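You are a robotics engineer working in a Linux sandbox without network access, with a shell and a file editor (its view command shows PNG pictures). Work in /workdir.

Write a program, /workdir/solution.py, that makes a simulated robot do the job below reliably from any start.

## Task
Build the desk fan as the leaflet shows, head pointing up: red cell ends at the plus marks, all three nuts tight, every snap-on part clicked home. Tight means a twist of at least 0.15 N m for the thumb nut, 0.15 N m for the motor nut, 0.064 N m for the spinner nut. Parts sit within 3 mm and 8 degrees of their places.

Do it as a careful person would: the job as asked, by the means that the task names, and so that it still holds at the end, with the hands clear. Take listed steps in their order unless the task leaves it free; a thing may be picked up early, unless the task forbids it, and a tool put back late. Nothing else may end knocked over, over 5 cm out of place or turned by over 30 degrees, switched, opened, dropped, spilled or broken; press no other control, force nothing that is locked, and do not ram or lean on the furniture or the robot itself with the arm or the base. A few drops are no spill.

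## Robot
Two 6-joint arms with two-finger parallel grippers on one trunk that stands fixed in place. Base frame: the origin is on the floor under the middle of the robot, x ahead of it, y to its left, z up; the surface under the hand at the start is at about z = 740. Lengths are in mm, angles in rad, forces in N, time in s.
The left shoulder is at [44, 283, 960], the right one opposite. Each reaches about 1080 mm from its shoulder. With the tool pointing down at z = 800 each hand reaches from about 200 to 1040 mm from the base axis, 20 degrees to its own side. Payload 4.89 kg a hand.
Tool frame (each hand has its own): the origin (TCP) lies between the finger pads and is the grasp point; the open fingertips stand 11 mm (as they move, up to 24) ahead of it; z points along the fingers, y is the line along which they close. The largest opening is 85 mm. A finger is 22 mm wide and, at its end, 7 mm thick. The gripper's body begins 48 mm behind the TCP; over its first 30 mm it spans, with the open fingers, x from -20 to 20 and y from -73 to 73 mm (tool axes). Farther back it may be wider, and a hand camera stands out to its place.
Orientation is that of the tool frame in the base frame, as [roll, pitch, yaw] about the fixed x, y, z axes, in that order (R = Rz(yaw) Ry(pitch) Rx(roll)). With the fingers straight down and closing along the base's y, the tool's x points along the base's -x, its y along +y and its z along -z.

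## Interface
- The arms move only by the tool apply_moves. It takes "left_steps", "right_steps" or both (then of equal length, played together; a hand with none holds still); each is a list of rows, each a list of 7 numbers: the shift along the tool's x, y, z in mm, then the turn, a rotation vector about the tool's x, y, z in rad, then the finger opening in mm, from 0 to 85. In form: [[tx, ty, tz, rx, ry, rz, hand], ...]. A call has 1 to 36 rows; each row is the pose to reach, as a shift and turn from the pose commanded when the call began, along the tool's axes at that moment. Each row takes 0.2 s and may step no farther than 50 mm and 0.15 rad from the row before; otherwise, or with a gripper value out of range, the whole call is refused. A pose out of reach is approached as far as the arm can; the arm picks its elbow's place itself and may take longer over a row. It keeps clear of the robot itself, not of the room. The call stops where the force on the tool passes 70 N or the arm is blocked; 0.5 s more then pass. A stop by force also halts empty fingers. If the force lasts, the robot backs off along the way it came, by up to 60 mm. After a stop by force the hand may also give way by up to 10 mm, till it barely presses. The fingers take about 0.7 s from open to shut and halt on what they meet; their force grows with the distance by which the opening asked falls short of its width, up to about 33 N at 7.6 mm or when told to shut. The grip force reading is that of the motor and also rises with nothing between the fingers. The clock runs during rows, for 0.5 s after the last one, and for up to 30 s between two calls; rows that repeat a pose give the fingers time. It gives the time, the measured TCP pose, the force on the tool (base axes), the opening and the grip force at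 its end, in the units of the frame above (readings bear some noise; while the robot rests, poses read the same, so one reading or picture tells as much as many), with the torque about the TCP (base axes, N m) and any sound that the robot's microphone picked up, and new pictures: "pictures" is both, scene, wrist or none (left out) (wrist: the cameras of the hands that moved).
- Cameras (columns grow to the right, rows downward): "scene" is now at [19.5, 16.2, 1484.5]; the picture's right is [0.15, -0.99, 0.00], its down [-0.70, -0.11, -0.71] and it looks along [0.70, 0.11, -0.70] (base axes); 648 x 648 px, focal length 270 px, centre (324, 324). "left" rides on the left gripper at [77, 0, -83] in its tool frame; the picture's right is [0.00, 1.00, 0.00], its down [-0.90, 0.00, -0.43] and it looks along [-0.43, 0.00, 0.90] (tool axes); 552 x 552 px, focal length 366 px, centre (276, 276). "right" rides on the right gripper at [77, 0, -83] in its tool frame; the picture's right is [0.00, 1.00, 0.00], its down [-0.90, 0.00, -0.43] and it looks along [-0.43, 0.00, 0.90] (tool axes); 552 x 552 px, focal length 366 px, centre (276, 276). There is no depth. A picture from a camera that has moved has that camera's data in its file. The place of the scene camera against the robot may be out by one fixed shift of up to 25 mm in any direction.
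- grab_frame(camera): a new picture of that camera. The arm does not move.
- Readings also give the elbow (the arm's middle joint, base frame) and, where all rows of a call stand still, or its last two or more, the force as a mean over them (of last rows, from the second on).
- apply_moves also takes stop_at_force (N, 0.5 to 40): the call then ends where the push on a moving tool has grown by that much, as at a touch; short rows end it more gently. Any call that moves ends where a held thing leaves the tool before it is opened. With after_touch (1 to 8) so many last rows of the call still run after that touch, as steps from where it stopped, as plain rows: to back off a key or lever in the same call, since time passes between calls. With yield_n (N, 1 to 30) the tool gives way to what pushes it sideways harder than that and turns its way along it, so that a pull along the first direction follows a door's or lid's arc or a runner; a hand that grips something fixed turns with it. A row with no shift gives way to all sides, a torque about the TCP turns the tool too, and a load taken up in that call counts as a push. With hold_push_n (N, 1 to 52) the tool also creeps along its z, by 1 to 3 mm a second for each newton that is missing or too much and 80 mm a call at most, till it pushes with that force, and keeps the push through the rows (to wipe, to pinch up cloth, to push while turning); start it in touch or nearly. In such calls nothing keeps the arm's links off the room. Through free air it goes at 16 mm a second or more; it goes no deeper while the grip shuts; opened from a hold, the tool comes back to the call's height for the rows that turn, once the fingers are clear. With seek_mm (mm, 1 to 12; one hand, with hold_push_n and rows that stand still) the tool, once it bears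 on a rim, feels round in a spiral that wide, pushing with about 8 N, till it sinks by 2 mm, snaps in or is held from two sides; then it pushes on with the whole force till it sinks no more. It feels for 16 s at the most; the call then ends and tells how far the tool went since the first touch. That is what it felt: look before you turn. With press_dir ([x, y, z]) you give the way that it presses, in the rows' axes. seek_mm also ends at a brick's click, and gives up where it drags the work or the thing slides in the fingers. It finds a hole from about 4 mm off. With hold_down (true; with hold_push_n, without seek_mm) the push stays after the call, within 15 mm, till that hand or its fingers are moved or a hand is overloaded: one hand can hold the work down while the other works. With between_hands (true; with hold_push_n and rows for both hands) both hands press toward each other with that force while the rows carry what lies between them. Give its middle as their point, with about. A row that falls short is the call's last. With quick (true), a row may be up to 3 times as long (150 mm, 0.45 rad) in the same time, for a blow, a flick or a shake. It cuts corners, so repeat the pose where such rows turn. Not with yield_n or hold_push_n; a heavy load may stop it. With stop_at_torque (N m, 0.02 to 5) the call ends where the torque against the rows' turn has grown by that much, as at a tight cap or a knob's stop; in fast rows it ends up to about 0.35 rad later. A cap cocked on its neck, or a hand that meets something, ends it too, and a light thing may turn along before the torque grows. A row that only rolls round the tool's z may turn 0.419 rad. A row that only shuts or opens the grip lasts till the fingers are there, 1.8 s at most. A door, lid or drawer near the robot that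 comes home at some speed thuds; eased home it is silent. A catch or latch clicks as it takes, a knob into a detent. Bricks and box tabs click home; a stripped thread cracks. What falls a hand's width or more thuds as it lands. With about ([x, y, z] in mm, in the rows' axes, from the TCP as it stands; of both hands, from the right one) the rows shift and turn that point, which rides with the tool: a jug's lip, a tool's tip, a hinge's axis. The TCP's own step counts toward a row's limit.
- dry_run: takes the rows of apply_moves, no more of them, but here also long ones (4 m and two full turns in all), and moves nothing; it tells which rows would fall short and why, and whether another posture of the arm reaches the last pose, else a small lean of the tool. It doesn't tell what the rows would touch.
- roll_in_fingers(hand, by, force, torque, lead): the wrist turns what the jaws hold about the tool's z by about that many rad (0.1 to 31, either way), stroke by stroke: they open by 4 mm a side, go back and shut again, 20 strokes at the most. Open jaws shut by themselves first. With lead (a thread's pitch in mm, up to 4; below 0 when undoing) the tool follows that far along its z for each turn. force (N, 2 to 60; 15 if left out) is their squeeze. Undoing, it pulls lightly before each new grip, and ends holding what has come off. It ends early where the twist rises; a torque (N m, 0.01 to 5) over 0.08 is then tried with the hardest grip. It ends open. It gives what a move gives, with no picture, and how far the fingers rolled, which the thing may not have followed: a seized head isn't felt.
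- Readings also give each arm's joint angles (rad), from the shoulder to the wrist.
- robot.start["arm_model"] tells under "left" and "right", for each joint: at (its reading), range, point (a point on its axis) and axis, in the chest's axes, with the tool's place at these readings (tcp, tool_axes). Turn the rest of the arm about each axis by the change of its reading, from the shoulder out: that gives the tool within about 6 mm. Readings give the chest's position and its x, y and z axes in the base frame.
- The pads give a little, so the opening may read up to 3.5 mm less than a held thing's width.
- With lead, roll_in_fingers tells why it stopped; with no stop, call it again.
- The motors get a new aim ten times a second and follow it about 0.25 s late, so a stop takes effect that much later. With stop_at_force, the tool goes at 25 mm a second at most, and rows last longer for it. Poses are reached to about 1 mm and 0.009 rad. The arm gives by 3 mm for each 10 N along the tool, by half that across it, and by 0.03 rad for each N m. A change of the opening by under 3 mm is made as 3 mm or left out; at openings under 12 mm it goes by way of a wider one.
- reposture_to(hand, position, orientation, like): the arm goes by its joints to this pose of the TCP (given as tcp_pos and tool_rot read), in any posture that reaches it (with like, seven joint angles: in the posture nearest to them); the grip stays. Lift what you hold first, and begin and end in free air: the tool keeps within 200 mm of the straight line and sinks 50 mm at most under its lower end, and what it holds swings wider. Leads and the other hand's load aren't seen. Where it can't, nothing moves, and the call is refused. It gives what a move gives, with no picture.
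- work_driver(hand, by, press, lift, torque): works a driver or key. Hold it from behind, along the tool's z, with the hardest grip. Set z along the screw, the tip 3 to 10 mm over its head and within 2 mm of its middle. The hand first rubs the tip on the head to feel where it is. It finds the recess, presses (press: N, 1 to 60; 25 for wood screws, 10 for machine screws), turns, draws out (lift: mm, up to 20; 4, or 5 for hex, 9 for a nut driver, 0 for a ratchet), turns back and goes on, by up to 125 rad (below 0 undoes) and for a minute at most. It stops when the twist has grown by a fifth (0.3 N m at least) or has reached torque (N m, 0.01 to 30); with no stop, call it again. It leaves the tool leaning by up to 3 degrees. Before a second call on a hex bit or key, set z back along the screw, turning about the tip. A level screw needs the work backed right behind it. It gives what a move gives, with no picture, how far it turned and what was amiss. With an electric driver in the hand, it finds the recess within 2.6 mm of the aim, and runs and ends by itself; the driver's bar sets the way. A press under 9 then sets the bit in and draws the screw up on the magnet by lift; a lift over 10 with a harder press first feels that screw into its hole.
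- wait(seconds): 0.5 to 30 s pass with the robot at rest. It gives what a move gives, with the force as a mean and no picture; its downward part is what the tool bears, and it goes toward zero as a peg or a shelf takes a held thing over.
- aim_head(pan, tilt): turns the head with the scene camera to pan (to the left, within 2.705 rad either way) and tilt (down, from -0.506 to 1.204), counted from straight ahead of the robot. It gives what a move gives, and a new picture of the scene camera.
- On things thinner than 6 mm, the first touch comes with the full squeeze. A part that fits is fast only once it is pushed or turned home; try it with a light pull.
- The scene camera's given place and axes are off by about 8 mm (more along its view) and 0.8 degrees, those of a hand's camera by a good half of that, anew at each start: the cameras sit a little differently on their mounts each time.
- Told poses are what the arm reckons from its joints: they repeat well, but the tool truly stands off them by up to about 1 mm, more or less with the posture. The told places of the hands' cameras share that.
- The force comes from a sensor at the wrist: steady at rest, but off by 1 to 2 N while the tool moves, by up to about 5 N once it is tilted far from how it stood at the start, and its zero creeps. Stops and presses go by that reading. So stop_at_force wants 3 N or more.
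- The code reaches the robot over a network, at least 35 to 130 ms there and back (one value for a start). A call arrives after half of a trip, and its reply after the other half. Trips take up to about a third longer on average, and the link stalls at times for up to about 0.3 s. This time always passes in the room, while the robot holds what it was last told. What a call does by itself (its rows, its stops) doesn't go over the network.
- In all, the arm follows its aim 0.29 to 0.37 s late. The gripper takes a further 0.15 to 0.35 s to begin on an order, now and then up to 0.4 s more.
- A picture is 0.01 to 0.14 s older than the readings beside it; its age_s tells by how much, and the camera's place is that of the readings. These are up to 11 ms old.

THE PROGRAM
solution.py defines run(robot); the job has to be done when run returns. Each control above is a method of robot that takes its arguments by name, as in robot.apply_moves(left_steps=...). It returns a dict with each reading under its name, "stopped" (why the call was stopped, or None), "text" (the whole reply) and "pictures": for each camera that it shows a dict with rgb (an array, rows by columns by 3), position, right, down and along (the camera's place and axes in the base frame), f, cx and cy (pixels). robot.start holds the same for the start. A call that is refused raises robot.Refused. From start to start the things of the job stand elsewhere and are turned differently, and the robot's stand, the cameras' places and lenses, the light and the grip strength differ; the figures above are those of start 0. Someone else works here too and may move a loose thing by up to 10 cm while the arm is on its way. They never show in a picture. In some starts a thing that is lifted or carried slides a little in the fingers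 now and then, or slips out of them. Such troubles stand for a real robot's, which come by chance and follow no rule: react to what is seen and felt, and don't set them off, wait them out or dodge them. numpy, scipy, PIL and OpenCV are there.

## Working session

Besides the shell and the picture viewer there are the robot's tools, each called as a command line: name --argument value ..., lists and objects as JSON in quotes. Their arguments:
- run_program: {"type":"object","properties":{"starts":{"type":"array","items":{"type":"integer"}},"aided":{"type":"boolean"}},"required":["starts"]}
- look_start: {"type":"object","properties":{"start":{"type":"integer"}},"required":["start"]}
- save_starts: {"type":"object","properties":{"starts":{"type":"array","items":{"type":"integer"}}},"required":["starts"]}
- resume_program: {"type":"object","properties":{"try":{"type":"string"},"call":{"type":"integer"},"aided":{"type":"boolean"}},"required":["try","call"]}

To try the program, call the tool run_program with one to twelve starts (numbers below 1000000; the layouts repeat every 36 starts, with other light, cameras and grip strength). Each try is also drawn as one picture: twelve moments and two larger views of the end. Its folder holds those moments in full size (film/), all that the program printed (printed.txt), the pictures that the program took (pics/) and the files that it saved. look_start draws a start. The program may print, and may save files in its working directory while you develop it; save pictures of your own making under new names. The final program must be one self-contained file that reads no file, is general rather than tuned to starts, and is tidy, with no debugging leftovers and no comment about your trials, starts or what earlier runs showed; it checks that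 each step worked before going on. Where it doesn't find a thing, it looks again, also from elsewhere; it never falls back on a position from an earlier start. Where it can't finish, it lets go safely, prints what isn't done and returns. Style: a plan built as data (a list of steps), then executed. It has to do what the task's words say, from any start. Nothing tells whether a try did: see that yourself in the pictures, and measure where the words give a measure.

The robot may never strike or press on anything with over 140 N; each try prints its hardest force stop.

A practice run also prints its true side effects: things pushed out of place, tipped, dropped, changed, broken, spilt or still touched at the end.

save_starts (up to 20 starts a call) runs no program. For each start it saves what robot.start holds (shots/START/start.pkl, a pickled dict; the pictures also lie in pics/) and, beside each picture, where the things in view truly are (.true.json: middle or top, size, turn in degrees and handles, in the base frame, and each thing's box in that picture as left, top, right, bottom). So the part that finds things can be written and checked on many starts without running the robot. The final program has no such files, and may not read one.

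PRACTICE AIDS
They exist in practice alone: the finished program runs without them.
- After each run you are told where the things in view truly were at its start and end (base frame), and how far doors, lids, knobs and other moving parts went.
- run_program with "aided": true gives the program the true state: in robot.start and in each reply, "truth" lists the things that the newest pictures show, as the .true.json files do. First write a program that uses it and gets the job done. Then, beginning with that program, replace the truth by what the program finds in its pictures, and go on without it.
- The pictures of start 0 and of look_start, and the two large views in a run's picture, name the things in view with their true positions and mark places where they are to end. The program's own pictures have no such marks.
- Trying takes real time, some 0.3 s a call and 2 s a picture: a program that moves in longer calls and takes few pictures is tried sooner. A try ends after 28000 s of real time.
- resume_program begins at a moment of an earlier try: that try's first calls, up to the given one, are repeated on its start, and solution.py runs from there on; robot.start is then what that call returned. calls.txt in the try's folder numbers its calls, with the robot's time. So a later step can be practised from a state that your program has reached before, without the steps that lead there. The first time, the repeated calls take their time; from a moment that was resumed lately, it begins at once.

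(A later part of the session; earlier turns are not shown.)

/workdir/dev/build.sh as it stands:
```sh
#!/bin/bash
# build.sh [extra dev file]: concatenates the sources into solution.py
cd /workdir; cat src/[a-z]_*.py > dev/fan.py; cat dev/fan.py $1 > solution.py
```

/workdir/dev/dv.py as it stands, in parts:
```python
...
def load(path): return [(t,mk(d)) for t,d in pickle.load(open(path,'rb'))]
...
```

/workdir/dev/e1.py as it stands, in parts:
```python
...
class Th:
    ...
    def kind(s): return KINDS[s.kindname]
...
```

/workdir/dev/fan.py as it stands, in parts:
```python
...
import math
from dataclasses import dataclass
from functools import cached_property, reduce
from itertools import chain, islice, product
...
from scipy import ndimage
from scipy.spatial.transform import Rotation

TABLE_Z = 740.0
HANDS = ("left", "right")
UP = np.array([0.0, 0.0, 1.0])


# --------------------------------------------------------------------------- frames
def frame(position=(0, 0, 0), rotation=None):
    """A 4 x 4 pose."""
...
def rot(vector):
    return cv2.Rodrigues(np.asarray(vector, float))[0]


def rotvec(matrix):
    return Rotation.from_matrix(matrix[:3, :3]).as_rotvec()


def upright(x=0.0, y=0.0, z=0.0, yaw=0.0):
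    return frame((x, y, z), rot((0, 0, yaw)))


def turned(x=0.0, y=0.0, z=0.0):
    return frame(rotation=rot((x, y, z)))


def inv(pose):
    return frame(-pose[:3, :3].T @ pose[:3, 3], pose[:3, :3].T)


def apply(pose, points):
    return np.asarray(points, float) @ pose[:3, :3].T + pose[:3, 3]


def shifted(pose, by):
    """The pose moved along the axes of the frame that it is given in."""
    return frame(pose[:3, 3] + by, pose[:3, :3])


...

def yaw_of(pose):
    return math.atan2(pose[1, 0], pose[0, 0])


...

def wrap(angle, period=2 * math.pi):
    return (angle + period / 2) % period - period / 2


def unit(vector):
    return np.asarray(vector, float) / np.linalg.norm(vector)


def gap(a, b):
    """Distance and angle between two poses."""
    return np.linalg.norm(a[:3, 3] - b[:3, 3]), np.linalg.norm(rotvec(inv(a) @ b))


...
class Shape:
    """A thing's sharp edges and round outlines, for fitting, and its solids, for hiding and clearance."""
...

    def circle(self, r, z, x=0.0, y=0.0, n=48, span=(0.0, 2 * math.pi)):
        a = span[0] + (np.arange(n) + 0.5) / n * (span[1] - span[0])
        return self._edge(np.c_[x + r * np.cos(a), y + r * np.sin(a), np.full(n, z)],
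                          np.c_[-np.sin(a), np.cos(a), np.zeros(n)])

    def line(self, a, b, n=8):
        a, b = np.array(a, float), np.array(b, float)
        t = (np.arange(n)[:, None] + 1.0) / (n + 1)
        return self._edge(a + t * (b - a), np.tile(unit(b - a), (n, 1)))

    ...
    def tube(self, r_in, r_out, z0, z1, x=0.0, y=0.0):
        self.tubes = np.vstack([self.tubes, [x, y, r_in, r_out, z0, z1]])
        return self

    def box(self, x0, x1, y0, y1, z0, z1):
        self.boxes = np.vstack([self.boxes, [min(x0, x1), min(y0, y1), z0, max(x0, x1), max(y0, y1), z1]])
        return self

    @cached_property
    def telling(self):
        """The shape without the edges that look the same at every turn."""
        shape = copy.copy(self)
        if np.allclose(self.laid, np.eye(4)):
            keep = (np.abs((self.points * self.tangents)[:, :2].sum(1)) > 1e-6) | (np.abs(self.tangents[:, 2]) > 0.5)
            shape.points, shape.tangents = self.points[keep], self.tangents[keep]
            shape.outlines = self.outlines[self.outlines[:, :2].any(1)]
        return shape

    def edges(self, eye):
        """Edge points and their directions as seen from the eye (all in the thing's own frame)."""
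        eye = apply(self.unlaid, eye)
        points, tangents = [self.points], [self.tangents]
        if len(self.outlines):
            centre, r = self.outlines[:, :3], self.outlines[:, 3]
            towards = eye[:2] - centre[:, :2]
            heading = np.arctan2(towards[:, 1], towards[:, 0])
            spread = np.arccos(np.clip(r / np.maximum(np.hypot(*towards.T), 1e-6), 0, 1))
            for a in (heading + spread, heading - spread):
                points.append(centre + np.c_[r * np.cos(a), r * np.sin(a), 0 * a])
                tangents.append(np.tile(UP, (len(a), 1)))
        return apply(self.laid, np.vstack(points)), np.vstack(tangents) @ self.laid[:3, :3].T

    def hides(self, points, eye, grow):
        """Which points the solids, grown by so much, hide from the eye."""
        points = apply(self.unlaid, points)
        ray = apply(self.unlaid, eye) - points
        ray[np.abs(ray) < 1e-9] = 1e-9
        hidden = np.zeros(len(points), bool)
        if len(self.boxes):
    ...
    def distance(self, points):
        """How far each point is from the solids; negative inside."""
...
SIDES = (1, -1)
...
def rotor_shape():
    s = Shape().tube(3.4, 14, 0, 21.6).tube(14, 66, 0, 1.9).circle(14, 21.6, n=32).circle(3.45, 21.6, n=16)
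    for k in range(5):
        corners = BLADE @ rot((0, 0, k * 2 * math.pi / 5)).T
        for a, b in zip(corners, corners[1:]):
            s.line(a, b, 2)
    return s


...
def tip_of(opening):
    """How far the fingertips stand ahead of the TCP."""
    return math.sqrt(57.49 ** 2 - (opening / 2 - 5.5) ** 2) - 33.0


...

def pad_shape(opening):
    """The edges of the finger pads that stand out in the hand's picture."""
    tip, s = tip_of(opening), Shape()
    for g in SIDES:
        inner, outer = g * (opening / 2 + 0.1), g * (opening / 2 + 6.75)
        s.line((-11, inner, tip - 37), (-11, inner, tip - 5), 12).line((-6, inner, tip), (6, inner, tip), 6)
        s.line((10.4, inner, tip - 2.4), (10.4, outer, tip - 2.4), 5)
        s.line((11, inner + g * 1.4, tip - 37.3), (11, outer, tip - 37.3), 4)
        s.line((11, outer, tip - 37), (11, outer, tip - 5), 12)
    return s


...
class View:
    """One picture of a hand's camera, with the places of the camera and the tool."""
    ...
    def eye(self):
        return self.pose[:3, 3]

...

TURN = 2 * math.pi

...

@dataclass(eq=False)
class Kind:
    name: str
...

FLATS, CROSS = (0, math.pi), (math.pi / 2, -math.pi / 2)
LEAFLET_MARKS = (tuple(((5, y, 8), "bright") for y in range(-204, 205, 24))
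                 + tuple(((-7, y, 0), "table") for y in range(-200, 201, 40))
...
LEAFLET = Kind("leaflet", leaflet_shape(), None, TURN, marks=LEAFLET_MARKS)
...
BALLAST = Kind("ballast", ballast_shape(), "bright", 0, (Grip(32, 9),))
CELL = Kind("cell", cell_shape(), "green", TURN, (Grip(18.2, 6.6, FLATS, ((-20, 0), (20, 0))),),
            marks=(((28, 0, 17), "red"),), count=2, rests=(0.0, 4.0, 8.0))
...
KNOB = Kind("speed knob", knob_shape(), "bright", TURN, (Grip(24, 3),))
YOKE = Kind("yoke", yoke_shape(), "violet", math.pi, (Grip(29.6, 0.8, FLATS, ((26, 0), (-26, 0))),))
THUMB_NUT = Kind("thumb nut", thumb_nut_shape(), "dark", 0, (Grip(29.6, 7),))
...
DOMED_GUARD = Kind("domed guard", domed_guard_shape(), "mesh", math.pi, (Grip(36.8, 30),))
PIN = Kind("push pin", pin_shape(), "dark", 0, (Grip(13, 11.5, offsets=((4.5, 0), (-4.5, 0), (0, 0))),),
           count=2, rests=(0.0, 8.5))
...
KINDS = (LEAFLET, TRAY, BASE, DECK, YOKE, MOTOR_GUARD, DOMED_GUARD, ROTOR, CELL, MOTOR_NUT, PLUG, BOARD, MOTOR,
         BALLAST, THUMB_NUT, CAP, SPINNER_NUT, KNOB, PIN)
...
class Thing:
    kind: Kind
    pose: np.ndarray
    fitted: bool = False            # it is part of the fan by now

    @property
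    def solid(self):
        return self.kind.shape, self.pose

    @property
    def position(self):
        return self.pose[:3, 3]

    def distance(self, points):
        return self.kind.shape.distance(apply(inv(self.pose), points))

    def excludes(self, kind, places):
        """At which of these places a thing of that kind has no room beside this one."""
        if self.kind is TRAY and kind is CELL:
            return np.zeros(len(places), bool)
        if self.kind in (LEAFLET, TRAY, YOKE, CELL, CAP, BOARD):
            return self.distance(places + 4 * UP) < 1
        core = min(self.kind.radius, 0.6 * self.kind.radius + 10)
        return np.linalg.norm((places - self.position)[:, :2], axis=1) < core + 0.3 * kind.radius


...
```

```bash
cd /workdir; python3 - <<'E'
s=open('src/a_geom.py').read()
s=s.replace("from functools import cached_property, reduce","from functools import cached_property, lru_cache, reduce")
s=s.replace("from dataclasses import dataclass\n","from collections import Counter\nfrom dataclasses import dataclass\n")
s=s.replace("from scipy.spatial.transform import Rotation","from scipy.spatial import cKDTree\nfrom scipy.spatial.transform import Rotation")
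s=s.replace('''UP = np.array([0.0, 0.0, 1.0])
''','''UP = np.array([0.0, 0.0, 1.0])
TURN = 2 * math.pi
''').replace("period=2 * math.pi","period=TURN").replace("span=(0.0, 2 * math.pi)","span=(0.0, TURN)")
s=s.replace('''def yaw_of(pose):''','''def raised(pose, by):
    return shifted(pose, by * UP)


def levelled(pose):
    return upright(*pose[:3, 3], yaw_of(pose))


def yaw_of(pose):''',1)
s=s.replace('''def gap(a, b):''','''def cross(a, b):
    return np.array([a[1] * b[2] - a[2] * b[1], a[2] * b[0] - a[0] * b[2], a[0] * b[1] - a[1] * b[0]])


def gap(a, b):''')
s=s.replace('''    def edges(self, eye):''','''    @cached_property
    def cloud(self):
        """Points all over the solids' faces and the edges."""
        step, points = max(4.5, np.abs(self.boxes).max(initial=0) / 25), [self.points]

        def along(a, b):
            return np.linspace(a, b, math.ceil((b - a) / step) + 1)

        for box in self.boxes:
            grid = np.stack(np.meshgrid(*map(along, box[:3], box[3:])), -1).reshape(-1, 3)
            points.append(grid[(grid[:, :2] == box[:2]).any(1) | (grid == box[3:]).any(1)])
        for x, y, r_in, r_out, z0, z1 in self.tubes:
            for r in along(r_in, r_out):
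                a = np.linspace(0, TURN, math.ceil(TURN * r / step) + 5)[1:]
                points += [np.c_[x + r * np.cos(a), y + r * np.sin(a), np.full(len(a), z)]
                           for z in (along(z0, z1) if r == r_out else (z1,))]
        return apply(self.laid, np.vstack(points))

    @cached_property
    def extent(self):
        return self.cloud.min(0), self.cloud.max(0)

    def edges(self, eye):''')
open('src/a_geom.py','w').write(s)

s=open('src/b_shapes.py').read()
s=s.replace("k * 2 * math.pi / 5","k * TURN / 5")
s=s.replace('''def pad_shape(opening):''','''@lru_cache(maxsize=None)
def hand_shapes(opening):
    """The finger pads, and the rest of the gripper with its camera, in the tool frame."""
    tip, half, pads, body = tip_of(opening), opening / 2, Shape(), Shape()
    body.box(-20, 20, -24, 24, -70, -48).box(-20, 20, -42, 42, -100, -62).box(-56, 100, -25, 25, -121, -81)
    body.tube(0, 42, -170, -85)
    root, knee = (half + 7.5, tip - 46), (half + 25.5, tip - 51)
    links = ((19.5, root, (13, -82), 4), (14, root, knee, 3), (14, knee, (min(55 + half / 3, 66), -63 - half / 1.8), 4))
    for g in SIDES:
        for x, short in ((5.5, 0), (9, 1.3), (11, 4)):
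            pads.box(-x, x, g * half, g * (half + 6.75), tip - 37.3, tip - short)
        body.box(-7, 7, g * (half + 6), g * (half + 13), tip - 45, tip - 5)
        for x, a, b, n in links:
            for y, z in np.linspace(a, b, n):
                body.box(-x, x, g * (y - 6), g * (y + 6), z - 6, z + 6)
    return pads, body


def pad_shape(opening):''')
open('src/b_shapes.py','w').write(s)

s=open('src/e_kinds.py').read()
a=s.index("TURN = 2 * math.pi"); b=s.index("@dataclass(eq=False)\nclass Kind")
s=s[:a]+'''LEANS = (0, 0.17, -0.17, 0.35, -0.35, 0.52, -0.52, 0.68, -0.68)
ANY_YAW = tuple(np.arange(24) * TURN / 24)
FLATS, CROSS = (0, math.pi), (math.pi / 2, -math.pi / 2)


@dataclass
class Grip:
    """A way to hold a thing, in its own frame."""
    width: float                    # of what the fingers close on
    tips: float                     # height of the fingertips
    yaws: tuple = ANY_YAW           # the tool's turn about the thing's z
    offsets: tuple = (0,)           # of the pads' middle, across the line along which they close
    fitting: bool = True            # False: good only for moving the thing on the table

    def pose(self, yaw, offset, lean):
        """The tool's pose. It leans about the line along which the fingers close."""
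        corner = 6.5 * abs(math.sin(lean)) - 4.5 * (1 - math.cos(lean))
        return (turned(z=yaw) @ frame((offset, 0, self.tips + corner + 4 * math.cos(lean))) @ turned(y=-lean) @ DOWN
                @ frame((0, 0, 4 - tip_of(self.width))))


'''+s[b:]
s=s.replace("FLATS, CROSS = (0, math.pi), (math.pi / 2, -math.pi / 2)\nLEAFLET_MARKS","LEAFLET_MARKS")
s=s.replace("(Grip(18.2, 6.6, FLATS, ((-20, 0), (20, 0))),),","\n            (Grip(18.2, 7.2, FLATS, (-21, 21)), Grip(18.2, 4, FLATS, fitting=False), Grip(64.6, 6, CROSS, fitting=False)),").replace("TURN, \n","TURN,\n")
s=s.replace("((26, 0), (-26, 0))","(26, -26)")
s=s.replace("Grip(13, 11.5, offsets=((4.5, 0), (-4.5, 0), (0, 0)))","Grip(13, 12.5, offsets=(0, 4.5, -4.5))")
s=s.replace("    fitted: bool = False            # it is part of the fan by now\n","    fitted: bool = False            # it is part of the fan by now\n    fast: bool = False              # it has clicked home\n")
open('src/e_kinds.py','w').write(s)
E
cat > src/d_arm.py <<'E'


# --------------------------------------------------------------------------- arms

DOWN = frame(rotation=np.diag([-1.0, 1.0, -1.0]))   # fingers down, camera towards -x
STRETCH, ROLL = 808.0, 2.95                         # how far an arm may stretch and its wrist roll
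HAND_BALLS = np.array([(0, 0, -5, 32), (0, 42, -62, 32), (0, -42, -62, 32), (78, 0, -100, 36), (-36, 0, -100, 32),
                       (0, 0, -100, 46), (0, 0, -145, 46), (0, 0, -190, 50)], float)


class Trouble(Exception):
    """Something did not go as it should."""


class Link:
    """The robot with its newest reply and the clicks that it has heard."""

    def __init__(self, robot):
        self.robot, self.reply, self.clicks = robot, robot.start, 0

    def call(self, control, **arguments):
        try:
            self.reply = getattr(self.robot, control)(**arguments)
        except self.robot.Refused as refusal:
            raise Trouble(f"the robot refused a call: {refusal}") from refusal
        self.clicks += sum(line.count("snap") for line in self.reply["text"].splitlines() if line.startswith("heard"))
        return self.reply


@dataclass
class Posture:
    stretch: float      # from the shoulder to the first wrist joint
    roll: float         # of the last joint
    bones: np.ndarray   # elbow, end of the forearm, first wrist joint, wrist centre


class Arm:
    """One arm with its gripper and camera."""

    def __init__(self, link, name):
        self.link, self.name, self.side = link, name, 1 if name == "left" else -1
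        self.shoulder = np.array([60.0, self.side * 420.0, 960.0])
        self.home = upright(380, self.side * 480, 1020) @ DOWN
        self.asked, self.correction = 85.0, np.eye(4)
        self.load, self.grip, self.width = None, None, 0.0   # the thing held, its pose in the tool frame, the opening

    def reading(self, what):
        return np.array(self.link.reply[f"{self.name}_{what}"], float)

    @property
    def pose(self):
        return frame(self.reading("tcp_pos"), Rotation.from_euler("xyz", self.reading("tool_rot")).as_matrix())

    @property
    def opening(self):
        return max(float(self.reading("gripper_width")), 0.0)

    def posture(self, pose):
        axis = pose[:3, 2]
        wrist = pose[:3, 3] - 242 * axis
        x, y, _ = wrist - self.shoulder
        heading = math.atan2(y, x) + self.side * math.asin(min(1.0, 134 / math.hypot(x, y)))
        out = np.array([math.cos(heading), math.sin(heading), 0])
        across = cross(UP, out)
        ahead = unit(cross(axis, across))
        joint = wrist - 100 * ahead
        far, high = (joint - self.shoulder) @ out, joint[2] - self.shoulder[2]
        stretch = math.hypot(far, high)
        rise = math.atan2(high, far) + math.acos(min((425 ** 2 + stretch ** 2 - 392 ** 2) / (850 * stretch), 1))
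        elbow = self.shoulder + 425 * (math.cos(rise) * out + math.sin(rise) * UP)
        roll = math.atan2(cross(ahead, pose[:3, 0]) @ axis, -ahead @ pose[:3, 0])
        return Posture(stretch, roll, np.array([elbow, joint + self.side * 127 * across, joint, wrist]))

    def balls(self, pose):
        """Centres and radii of balls that enclose the forearm, the wrist and the hand."""
        bones = self.posture(pose).bones
        centres = np.vstack([np.linspace(a, b, n) for a, b, n in zip(bones, bones[1:], (8, 3, 3))])
        return np.vstack([centres, apply(pose, HAND_BALLS[:, :3])]), np.r_[np.full(len(centres), 58), HAND_BALLS[:, 3]]

    def strain(self, pose):
        """How awkward the pose is; infinite if the arm can't reach it and a little above it."""
        posture = self.posture(raised(pose, 25))
        if posture.stretch > STRETCH or abs(posture.roll) > ROLL:
            return math.inf
        return (posture.roll / ROLL) ** 4 + 2 * max(0, (posture.stretch - 760) / (STRETCH - 760)) ** 2

    def facing(self, point):
        """The tool pointing down at the point, its wrist in the middle of its range."""
        pose = upright(*point) @ DOWN
        return pose @ turned(z=self.posture(pose).roll)

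    def within_reach(self, pose):
        """The pose, drawn level towards the shoulder as far as need be."""
        for _ in range(6):
            excess = self.posture(pose).stretch - STRETCH - 3
            if excess <= 0:
                break
            pose = shifted(pose, (excess + 0.5) * unit((self.shoulder - pose[:3, 3]) * [1, 1, 0]))
        return pose

    def path(self, start, goal, step=45.0, bulge=0.0):
        """Poses along a line, bent towards the robot by the bulge; the wrist rolls the way that stays in range."""
        normal = cross(start[:3, 2], goal[:3, 2])
        swing = normal / max(np.linalg.norm(normal), 1e-9) * math.acos(np.clip(start[:3, 2] @ goal[:3, 2], -1, 1))
        twist = rotvec((rot(swing) @ start[:3, :3]).T @ goal[:3, :3])[2]

        def at(t):
            return frame(start[:3, 3] + t * (goal[:3, 3] - start[:3, 3]) - [bulge * math.sin(math.pi * t), 0, 0],
                         rot(t * swing) @ start[:3, :3] @ rot((0, 0, t * twist)))

        end = np.unwrap([self.posture(at(t)).roll for t in np.linspace(0, 1, 7)])[-1]
        twist += end - wrap(end)
        rows = max(1, math.ceil(max((gap(start, goal)[0] + math.pi * bulge) / step,
                                    math.hypot(np.linalg.norm(swing), twist) / 0.135)))
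        return [self.within_reach(at(k / rows)) for k in range(1, rows + 1)]

    def send(self, rows, **options):
        """One call with these shifts and turns; tells why it was stopped, if it was."""
        steps = [[*map(float, row), self.asked] for row in rows]
        stopped = self.link.call("apply_moves", **{f"{self.name}_steps": steps}, **options)["stopped"]
        if self.load and stopped and not options:
            self.link.call("wait", seconds=1.0)
        if self.load and self.opening < self.width - 3.5:
            thing, self.load = self.load, None
            thing.pose = self.pose @ self.grip
            raise Trouble(f"the {thing.kind.name} slipped out of the fingers")
        return stopped

    def follow(self, poses, **options):
        """Runs through the poses; tells why it was stopped, if it was."""
        while poses:
            back, rows = inv(self.pose), []
            for pose in poses[:36]:
                step = back @ pose
                if rows and np.linalg.norm(rotvec(step)) > 2.8:
                    break
                rows.append([*step[:3, 3], *rotvec(step)])
            poses = poses[len(rows):]
            stopped = self.send(rows, **options)
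            if stopped:
                return stopped
        return None

    def run_through(self, poses):
        """A move through free air."""
        stopped = self.follow(poses + poses[-1:])
        if stopped:
            raise Trouble(f"the {self.name} arm was stopped: {stopped}")

    def move(self, goal, step=45.0):
        self.run_through(self.path(self.pose, goal, step))

    def rise(self, by):
        self.move(self.within_reach(raised(self.pose, by)), 20.0)

    def descend(self, goal, step=4.0, force=4.0):
        """Goes straight down the line over the goal, slowly, to the goal or a touch; tells whether it touched."""
        height = self.pose[2, 3] - goal[2, 3]
        heights = np.linspace(height, 0, max(1, math.ceil(abs(height) / step)) + 1)[1:]
        return bool(self.follow([self.within_reach(raised(goal, h)) for h in heights], stop_at_force=force))

    def stand(self, rows=2, **options):
        return self.send([[0] * 6] * rows, **options)

    def press(self, force, rows=7, **options):
        """Pushes straight down. The arm gives more along the tool than across it, so it is aimed to make up for that."""
        down = -self.pose[2, :3]
        return self.stand(rows, hold_push_n=force, press_dir=list(map(float, unit(down * [1, 1, 2]))), **options)

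    def roll(self, by, step, **options):
        """Rolls the tool about its own axis; tells why it was stopped, if it was."""
        angles = np.linspace(0, by, math.ceil(abs(by) / step) + 1)[1:]
        return self.send([[0, 0, 0, 0, 0, angle] for angle in angles], **options)

    def fingers(self, opening):
        self.asked = float(np.clip(opening, 0, 85))
        self.stand()
        return self.opening

    def view(self):
        picture = self.link.robot.grab_frame(camera=self.name)["pictures"][self.name]
        held = (self.load.kind.shape, self.grip) if self.load else None
        return View(picture, self.pose, self.opening, self.correction, held)
E
cat > src/g_room.py <<'E'


# --------------------------------------------------------------------------- room to move, and ways to take hold

def crowding(clearance):
    return 8 / (clearance + 1.2) - 0.6 if clearance > -0.6 else math.inf


def arms_apart(a, b):
    """The room between two sets of balls."""
    return (np.linalg.norm(a[0][:, None] - b[0], axis=2) - a[1][:, None] - b[1]).min()


@dataclass
class Choice:
    """Which arm holds a thing how, and where it sets it down."""
    cost: float
    arm: Arm
    thing: Thing
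    width: float
    hold: np.ndarray        # the tool's pose in the thing's frame
    opening: float          # of the fingers on their way to the thing
    place: np.ndarray
    parting: float          # their opening when they let go


class Bench:
    """The things on the table, and the room that they leave."""

    def __init__(self, arms):
        self.arms, self.things = arms, []
        self.places, self.inland = np.zeros((0, 2)), np.zeros(0)    # places on the table, and how far from its edge

    def other(self, arm):
        return self.arms[arm is self.arms[0]]

    def first(self, kind):
        return next(thing for thing in self.things if thing.kind is kind)

    def around(self, thing):
        """The solids that may hide some of the thing."""
        return [other.solid for other in self.standing()
                if other is not thing and gap(other.pose, thing.pose)[0] < other.kind.radius + thing.kind.radius + 90]

    def standing(self):
        return [thing for thing in self.things if all(thing is not arm.load for arm in self.arms)]

    def clearance(self, shape, pose, but=None, enough=12.0):
        """How far the shape at this pose is from the things, up to what is enough."""
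        (low, high), back, best = shape.extent, inv(pose), enough
        middle, size = apply(pose, (low + high) / 2), np.linalg.norm(high - low) / 2 + enough
        for thing in self.standing():
            if thing is not but and math.dist(thing.position[:2], middle[:2]) < size + 1.3 * thing.kind.radius:
                points = apply(back @ thing.pose, thing.kind.shape.cloud)
                points = points[((points > low - best) & (points < high + best)).all(1)]
                best = min(best, shape.distance(points).min(initial=best))
        return best

    def arm_clearance(self, arm, pose, other_pose):
        """How far the arm is from the other arm and from the leaflet."""
        centres, radii = arm.balls(pose)
        limbs = slice(-len(HAND_BALLS))
        return min([arms_apart((centres, radii), self.other(arm).balls(other_pose))]
                   + [(t.distance(centres[limbs]) - radii[limbs]).min() for t in self.things if t.kind is LEAFLET])

    def route(self, arm, goal):
        """The lowest way up, across and down on which the hand and its load keep clear of everything."""
        start, other_pose = arm.pose, self.other(arm).pose
        solids = [(shape, np.eye(4)) for opening in {round(arm.opening), round(arm.width if arm.load else arm.asked)}
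                  for shape in hand_shapes(opening)] + ([(arm.load.kind.shape, arm.grip)] if arm.load else [])

        def clear(pose, margin):
            return (all(self.clearance(shape, pose @ local, None, margin) >= margin for shape, local in solids)
                    and self.arm_clearance(arm, pose, other_pose) >= margin - 15)

        low = max(start[2, 3], goal[2, 3])
        for margin, height, bulge in product((20, 10, 4), np.arange(low, max(low + 1, 1070), 22), (0, 120)):
            a, b = (arm.within_reach(raised(pose, height - pose[2, 3])) for pose in (start, goal))
            if all(clear(pose, margin) for pose in arm.path(a, b, 18, bulge)):
                return arm.path(start, a) + arm.path(a, b, 45, bulge) + (arm.path(b, goal) if height > goal[2, 3] else [])
        raise Trouble(f"the {arm.name} arm has no clear way")

    def ease(self, arm, pose, width, spreads, but):
        """The cost of taking hold or letting go at this pose, and the best opening for it."""
        strain = arm.strain(pose)
        if strain == math.inf or self.arm_clearance(arm, pose, self.other(arm).home) < 10:
            return math.inf, width
        strain += crowding(self.clearance(hand_shapes(round(width))[0], pose, but)) / 2
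        best = math.inf, width
        for spread in spreads:
            if strain + 14 / spread < best[0]:
                cost = sum(crowding(self.clearance(shape, pose, but)) for shape in hand_shapes(round(width + spread)))
                best = min(best, (strain + cost + 14 / spread, width + spread))
        return best

    def choose(self, things, places, leans=LEANS, fitting=True, limit=math.inf):
        """The easiest way to bring one of the things to one of the places, if there is one within the limit."""
        options, best, known = [], None, {}
        for arm, thing in product(self.arms, things):
            for grip in (grip for grip in thing.kind.grips if grip.fitting or not fitting):
                for yaw, offset, lean in product(grip.yaws, grip.offsets, leans):
                    hold = grip.pose(yaw, offset, lean)
                    own = 5 * abs(lean) + 0.1 * (abs(offset) - min(map(abs, grip.offsets)))
                    options.append((own + arm.strain(thing.pose @ hold), own, arm, thing, grip.width, hold))
        for least, own, arm, thing, width, hold in sorted(options, key=lambda option: option[0]):
            if least + 2.3 >= limit:
                break
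            ends = []
            for place in places:
                key = arm, thing, width, (np.round(place @ hold, 2) + 0.0).tobytes()
                if key not in known:
                    known[key] = self.ease(arm, place @ hold, width, (11, 7, 4), thing)
                ends.append((*known[key], place))
            end, parting, place = min(ends, key=lambda e: e[0])
            if least + end + 0.9 < limit and self.holds_clear(thing.kind, width, hold):
                begin, opening = self.ease(arm, thing.pose @ hold, width, (15, 10, 6), thing)
                if own + begin + end < limit:
                    limit = own + begin + end
                    best = Choice(limit, arm, thing, width, hold, opening, place, parting)
        return best

    @staticmethod
    def holds_clear(kind, width, hold):
        """Whether only the pads meet the thing in this hold."""
        points = apply(inv(hold), kind.shape.cloud)
        return all(hand_shapes(round(width + spread))[1].distance(points).min() > 0.8 for spread in (0, 15))

    def spare_places(self, thing, arm):
        """Poses on free stretches of the table, well within the arm's reach, at which the thing could be set down."""
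        points = [apply(t.pose, t.kind.shape.cloud[::3])[:, :2] for t in self.standing() if t is not thing]
        room = np.minimum(cKDTree(np.vstack(points)).query(self.places)[0], self.inland + 25) - thing.kind.radius
        reach = np.linalg.norm(self.places - arm.shoulder[:2], axis=1)
        way = np.linalg.norm(self.places - thing.position[:2], axis=1)
        merit = np.minimum(room, 65) - 0.5 * np.maximum(reach - 800, 0) - 0.5 * np.maximum(450 - reach, 0) - 0.02 * way
        merit[(room < 12) | (way < 40)] = -math.inf
        poses = []
        while len(poses) < 24 and merit.max(initial=-math.inf) > -math.inf:
            spot = self.places[merit.argmax()]
            merit[np.linalg.norm(self.places - spot, axis=1) < 150] = -math.inf
            poses += [upright(*spot, TABLE_Z, yaw_of(thing.pose) + yaw) for yaw in ANY_YAW[::3]]
        return poses
E
dev/build.sh; python3 -c "
import sys; sys.path.insert(0,'dev')
from fan import *
print([(k.name,len(k.shape.cloud)) for k in KINDS])"
```

```text
[('leaflet', 3332), ('cell holder', 1586), ('base', 3596), ('deck', 1777), ('yoke', 2158), ('motor guard', 3980), ('domed guard', 3055), ('rotor', 1235), ('cell', 370), ('motor nut', 527), ('hub plug', 659), ('speed board', 370), ('motor', 906), ('ballast', 532), ('thumb nut', 338), ('pivot cap', 246), ('spinner nut', 352), ('speed knob', 357), ('push pin', 153)]
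```

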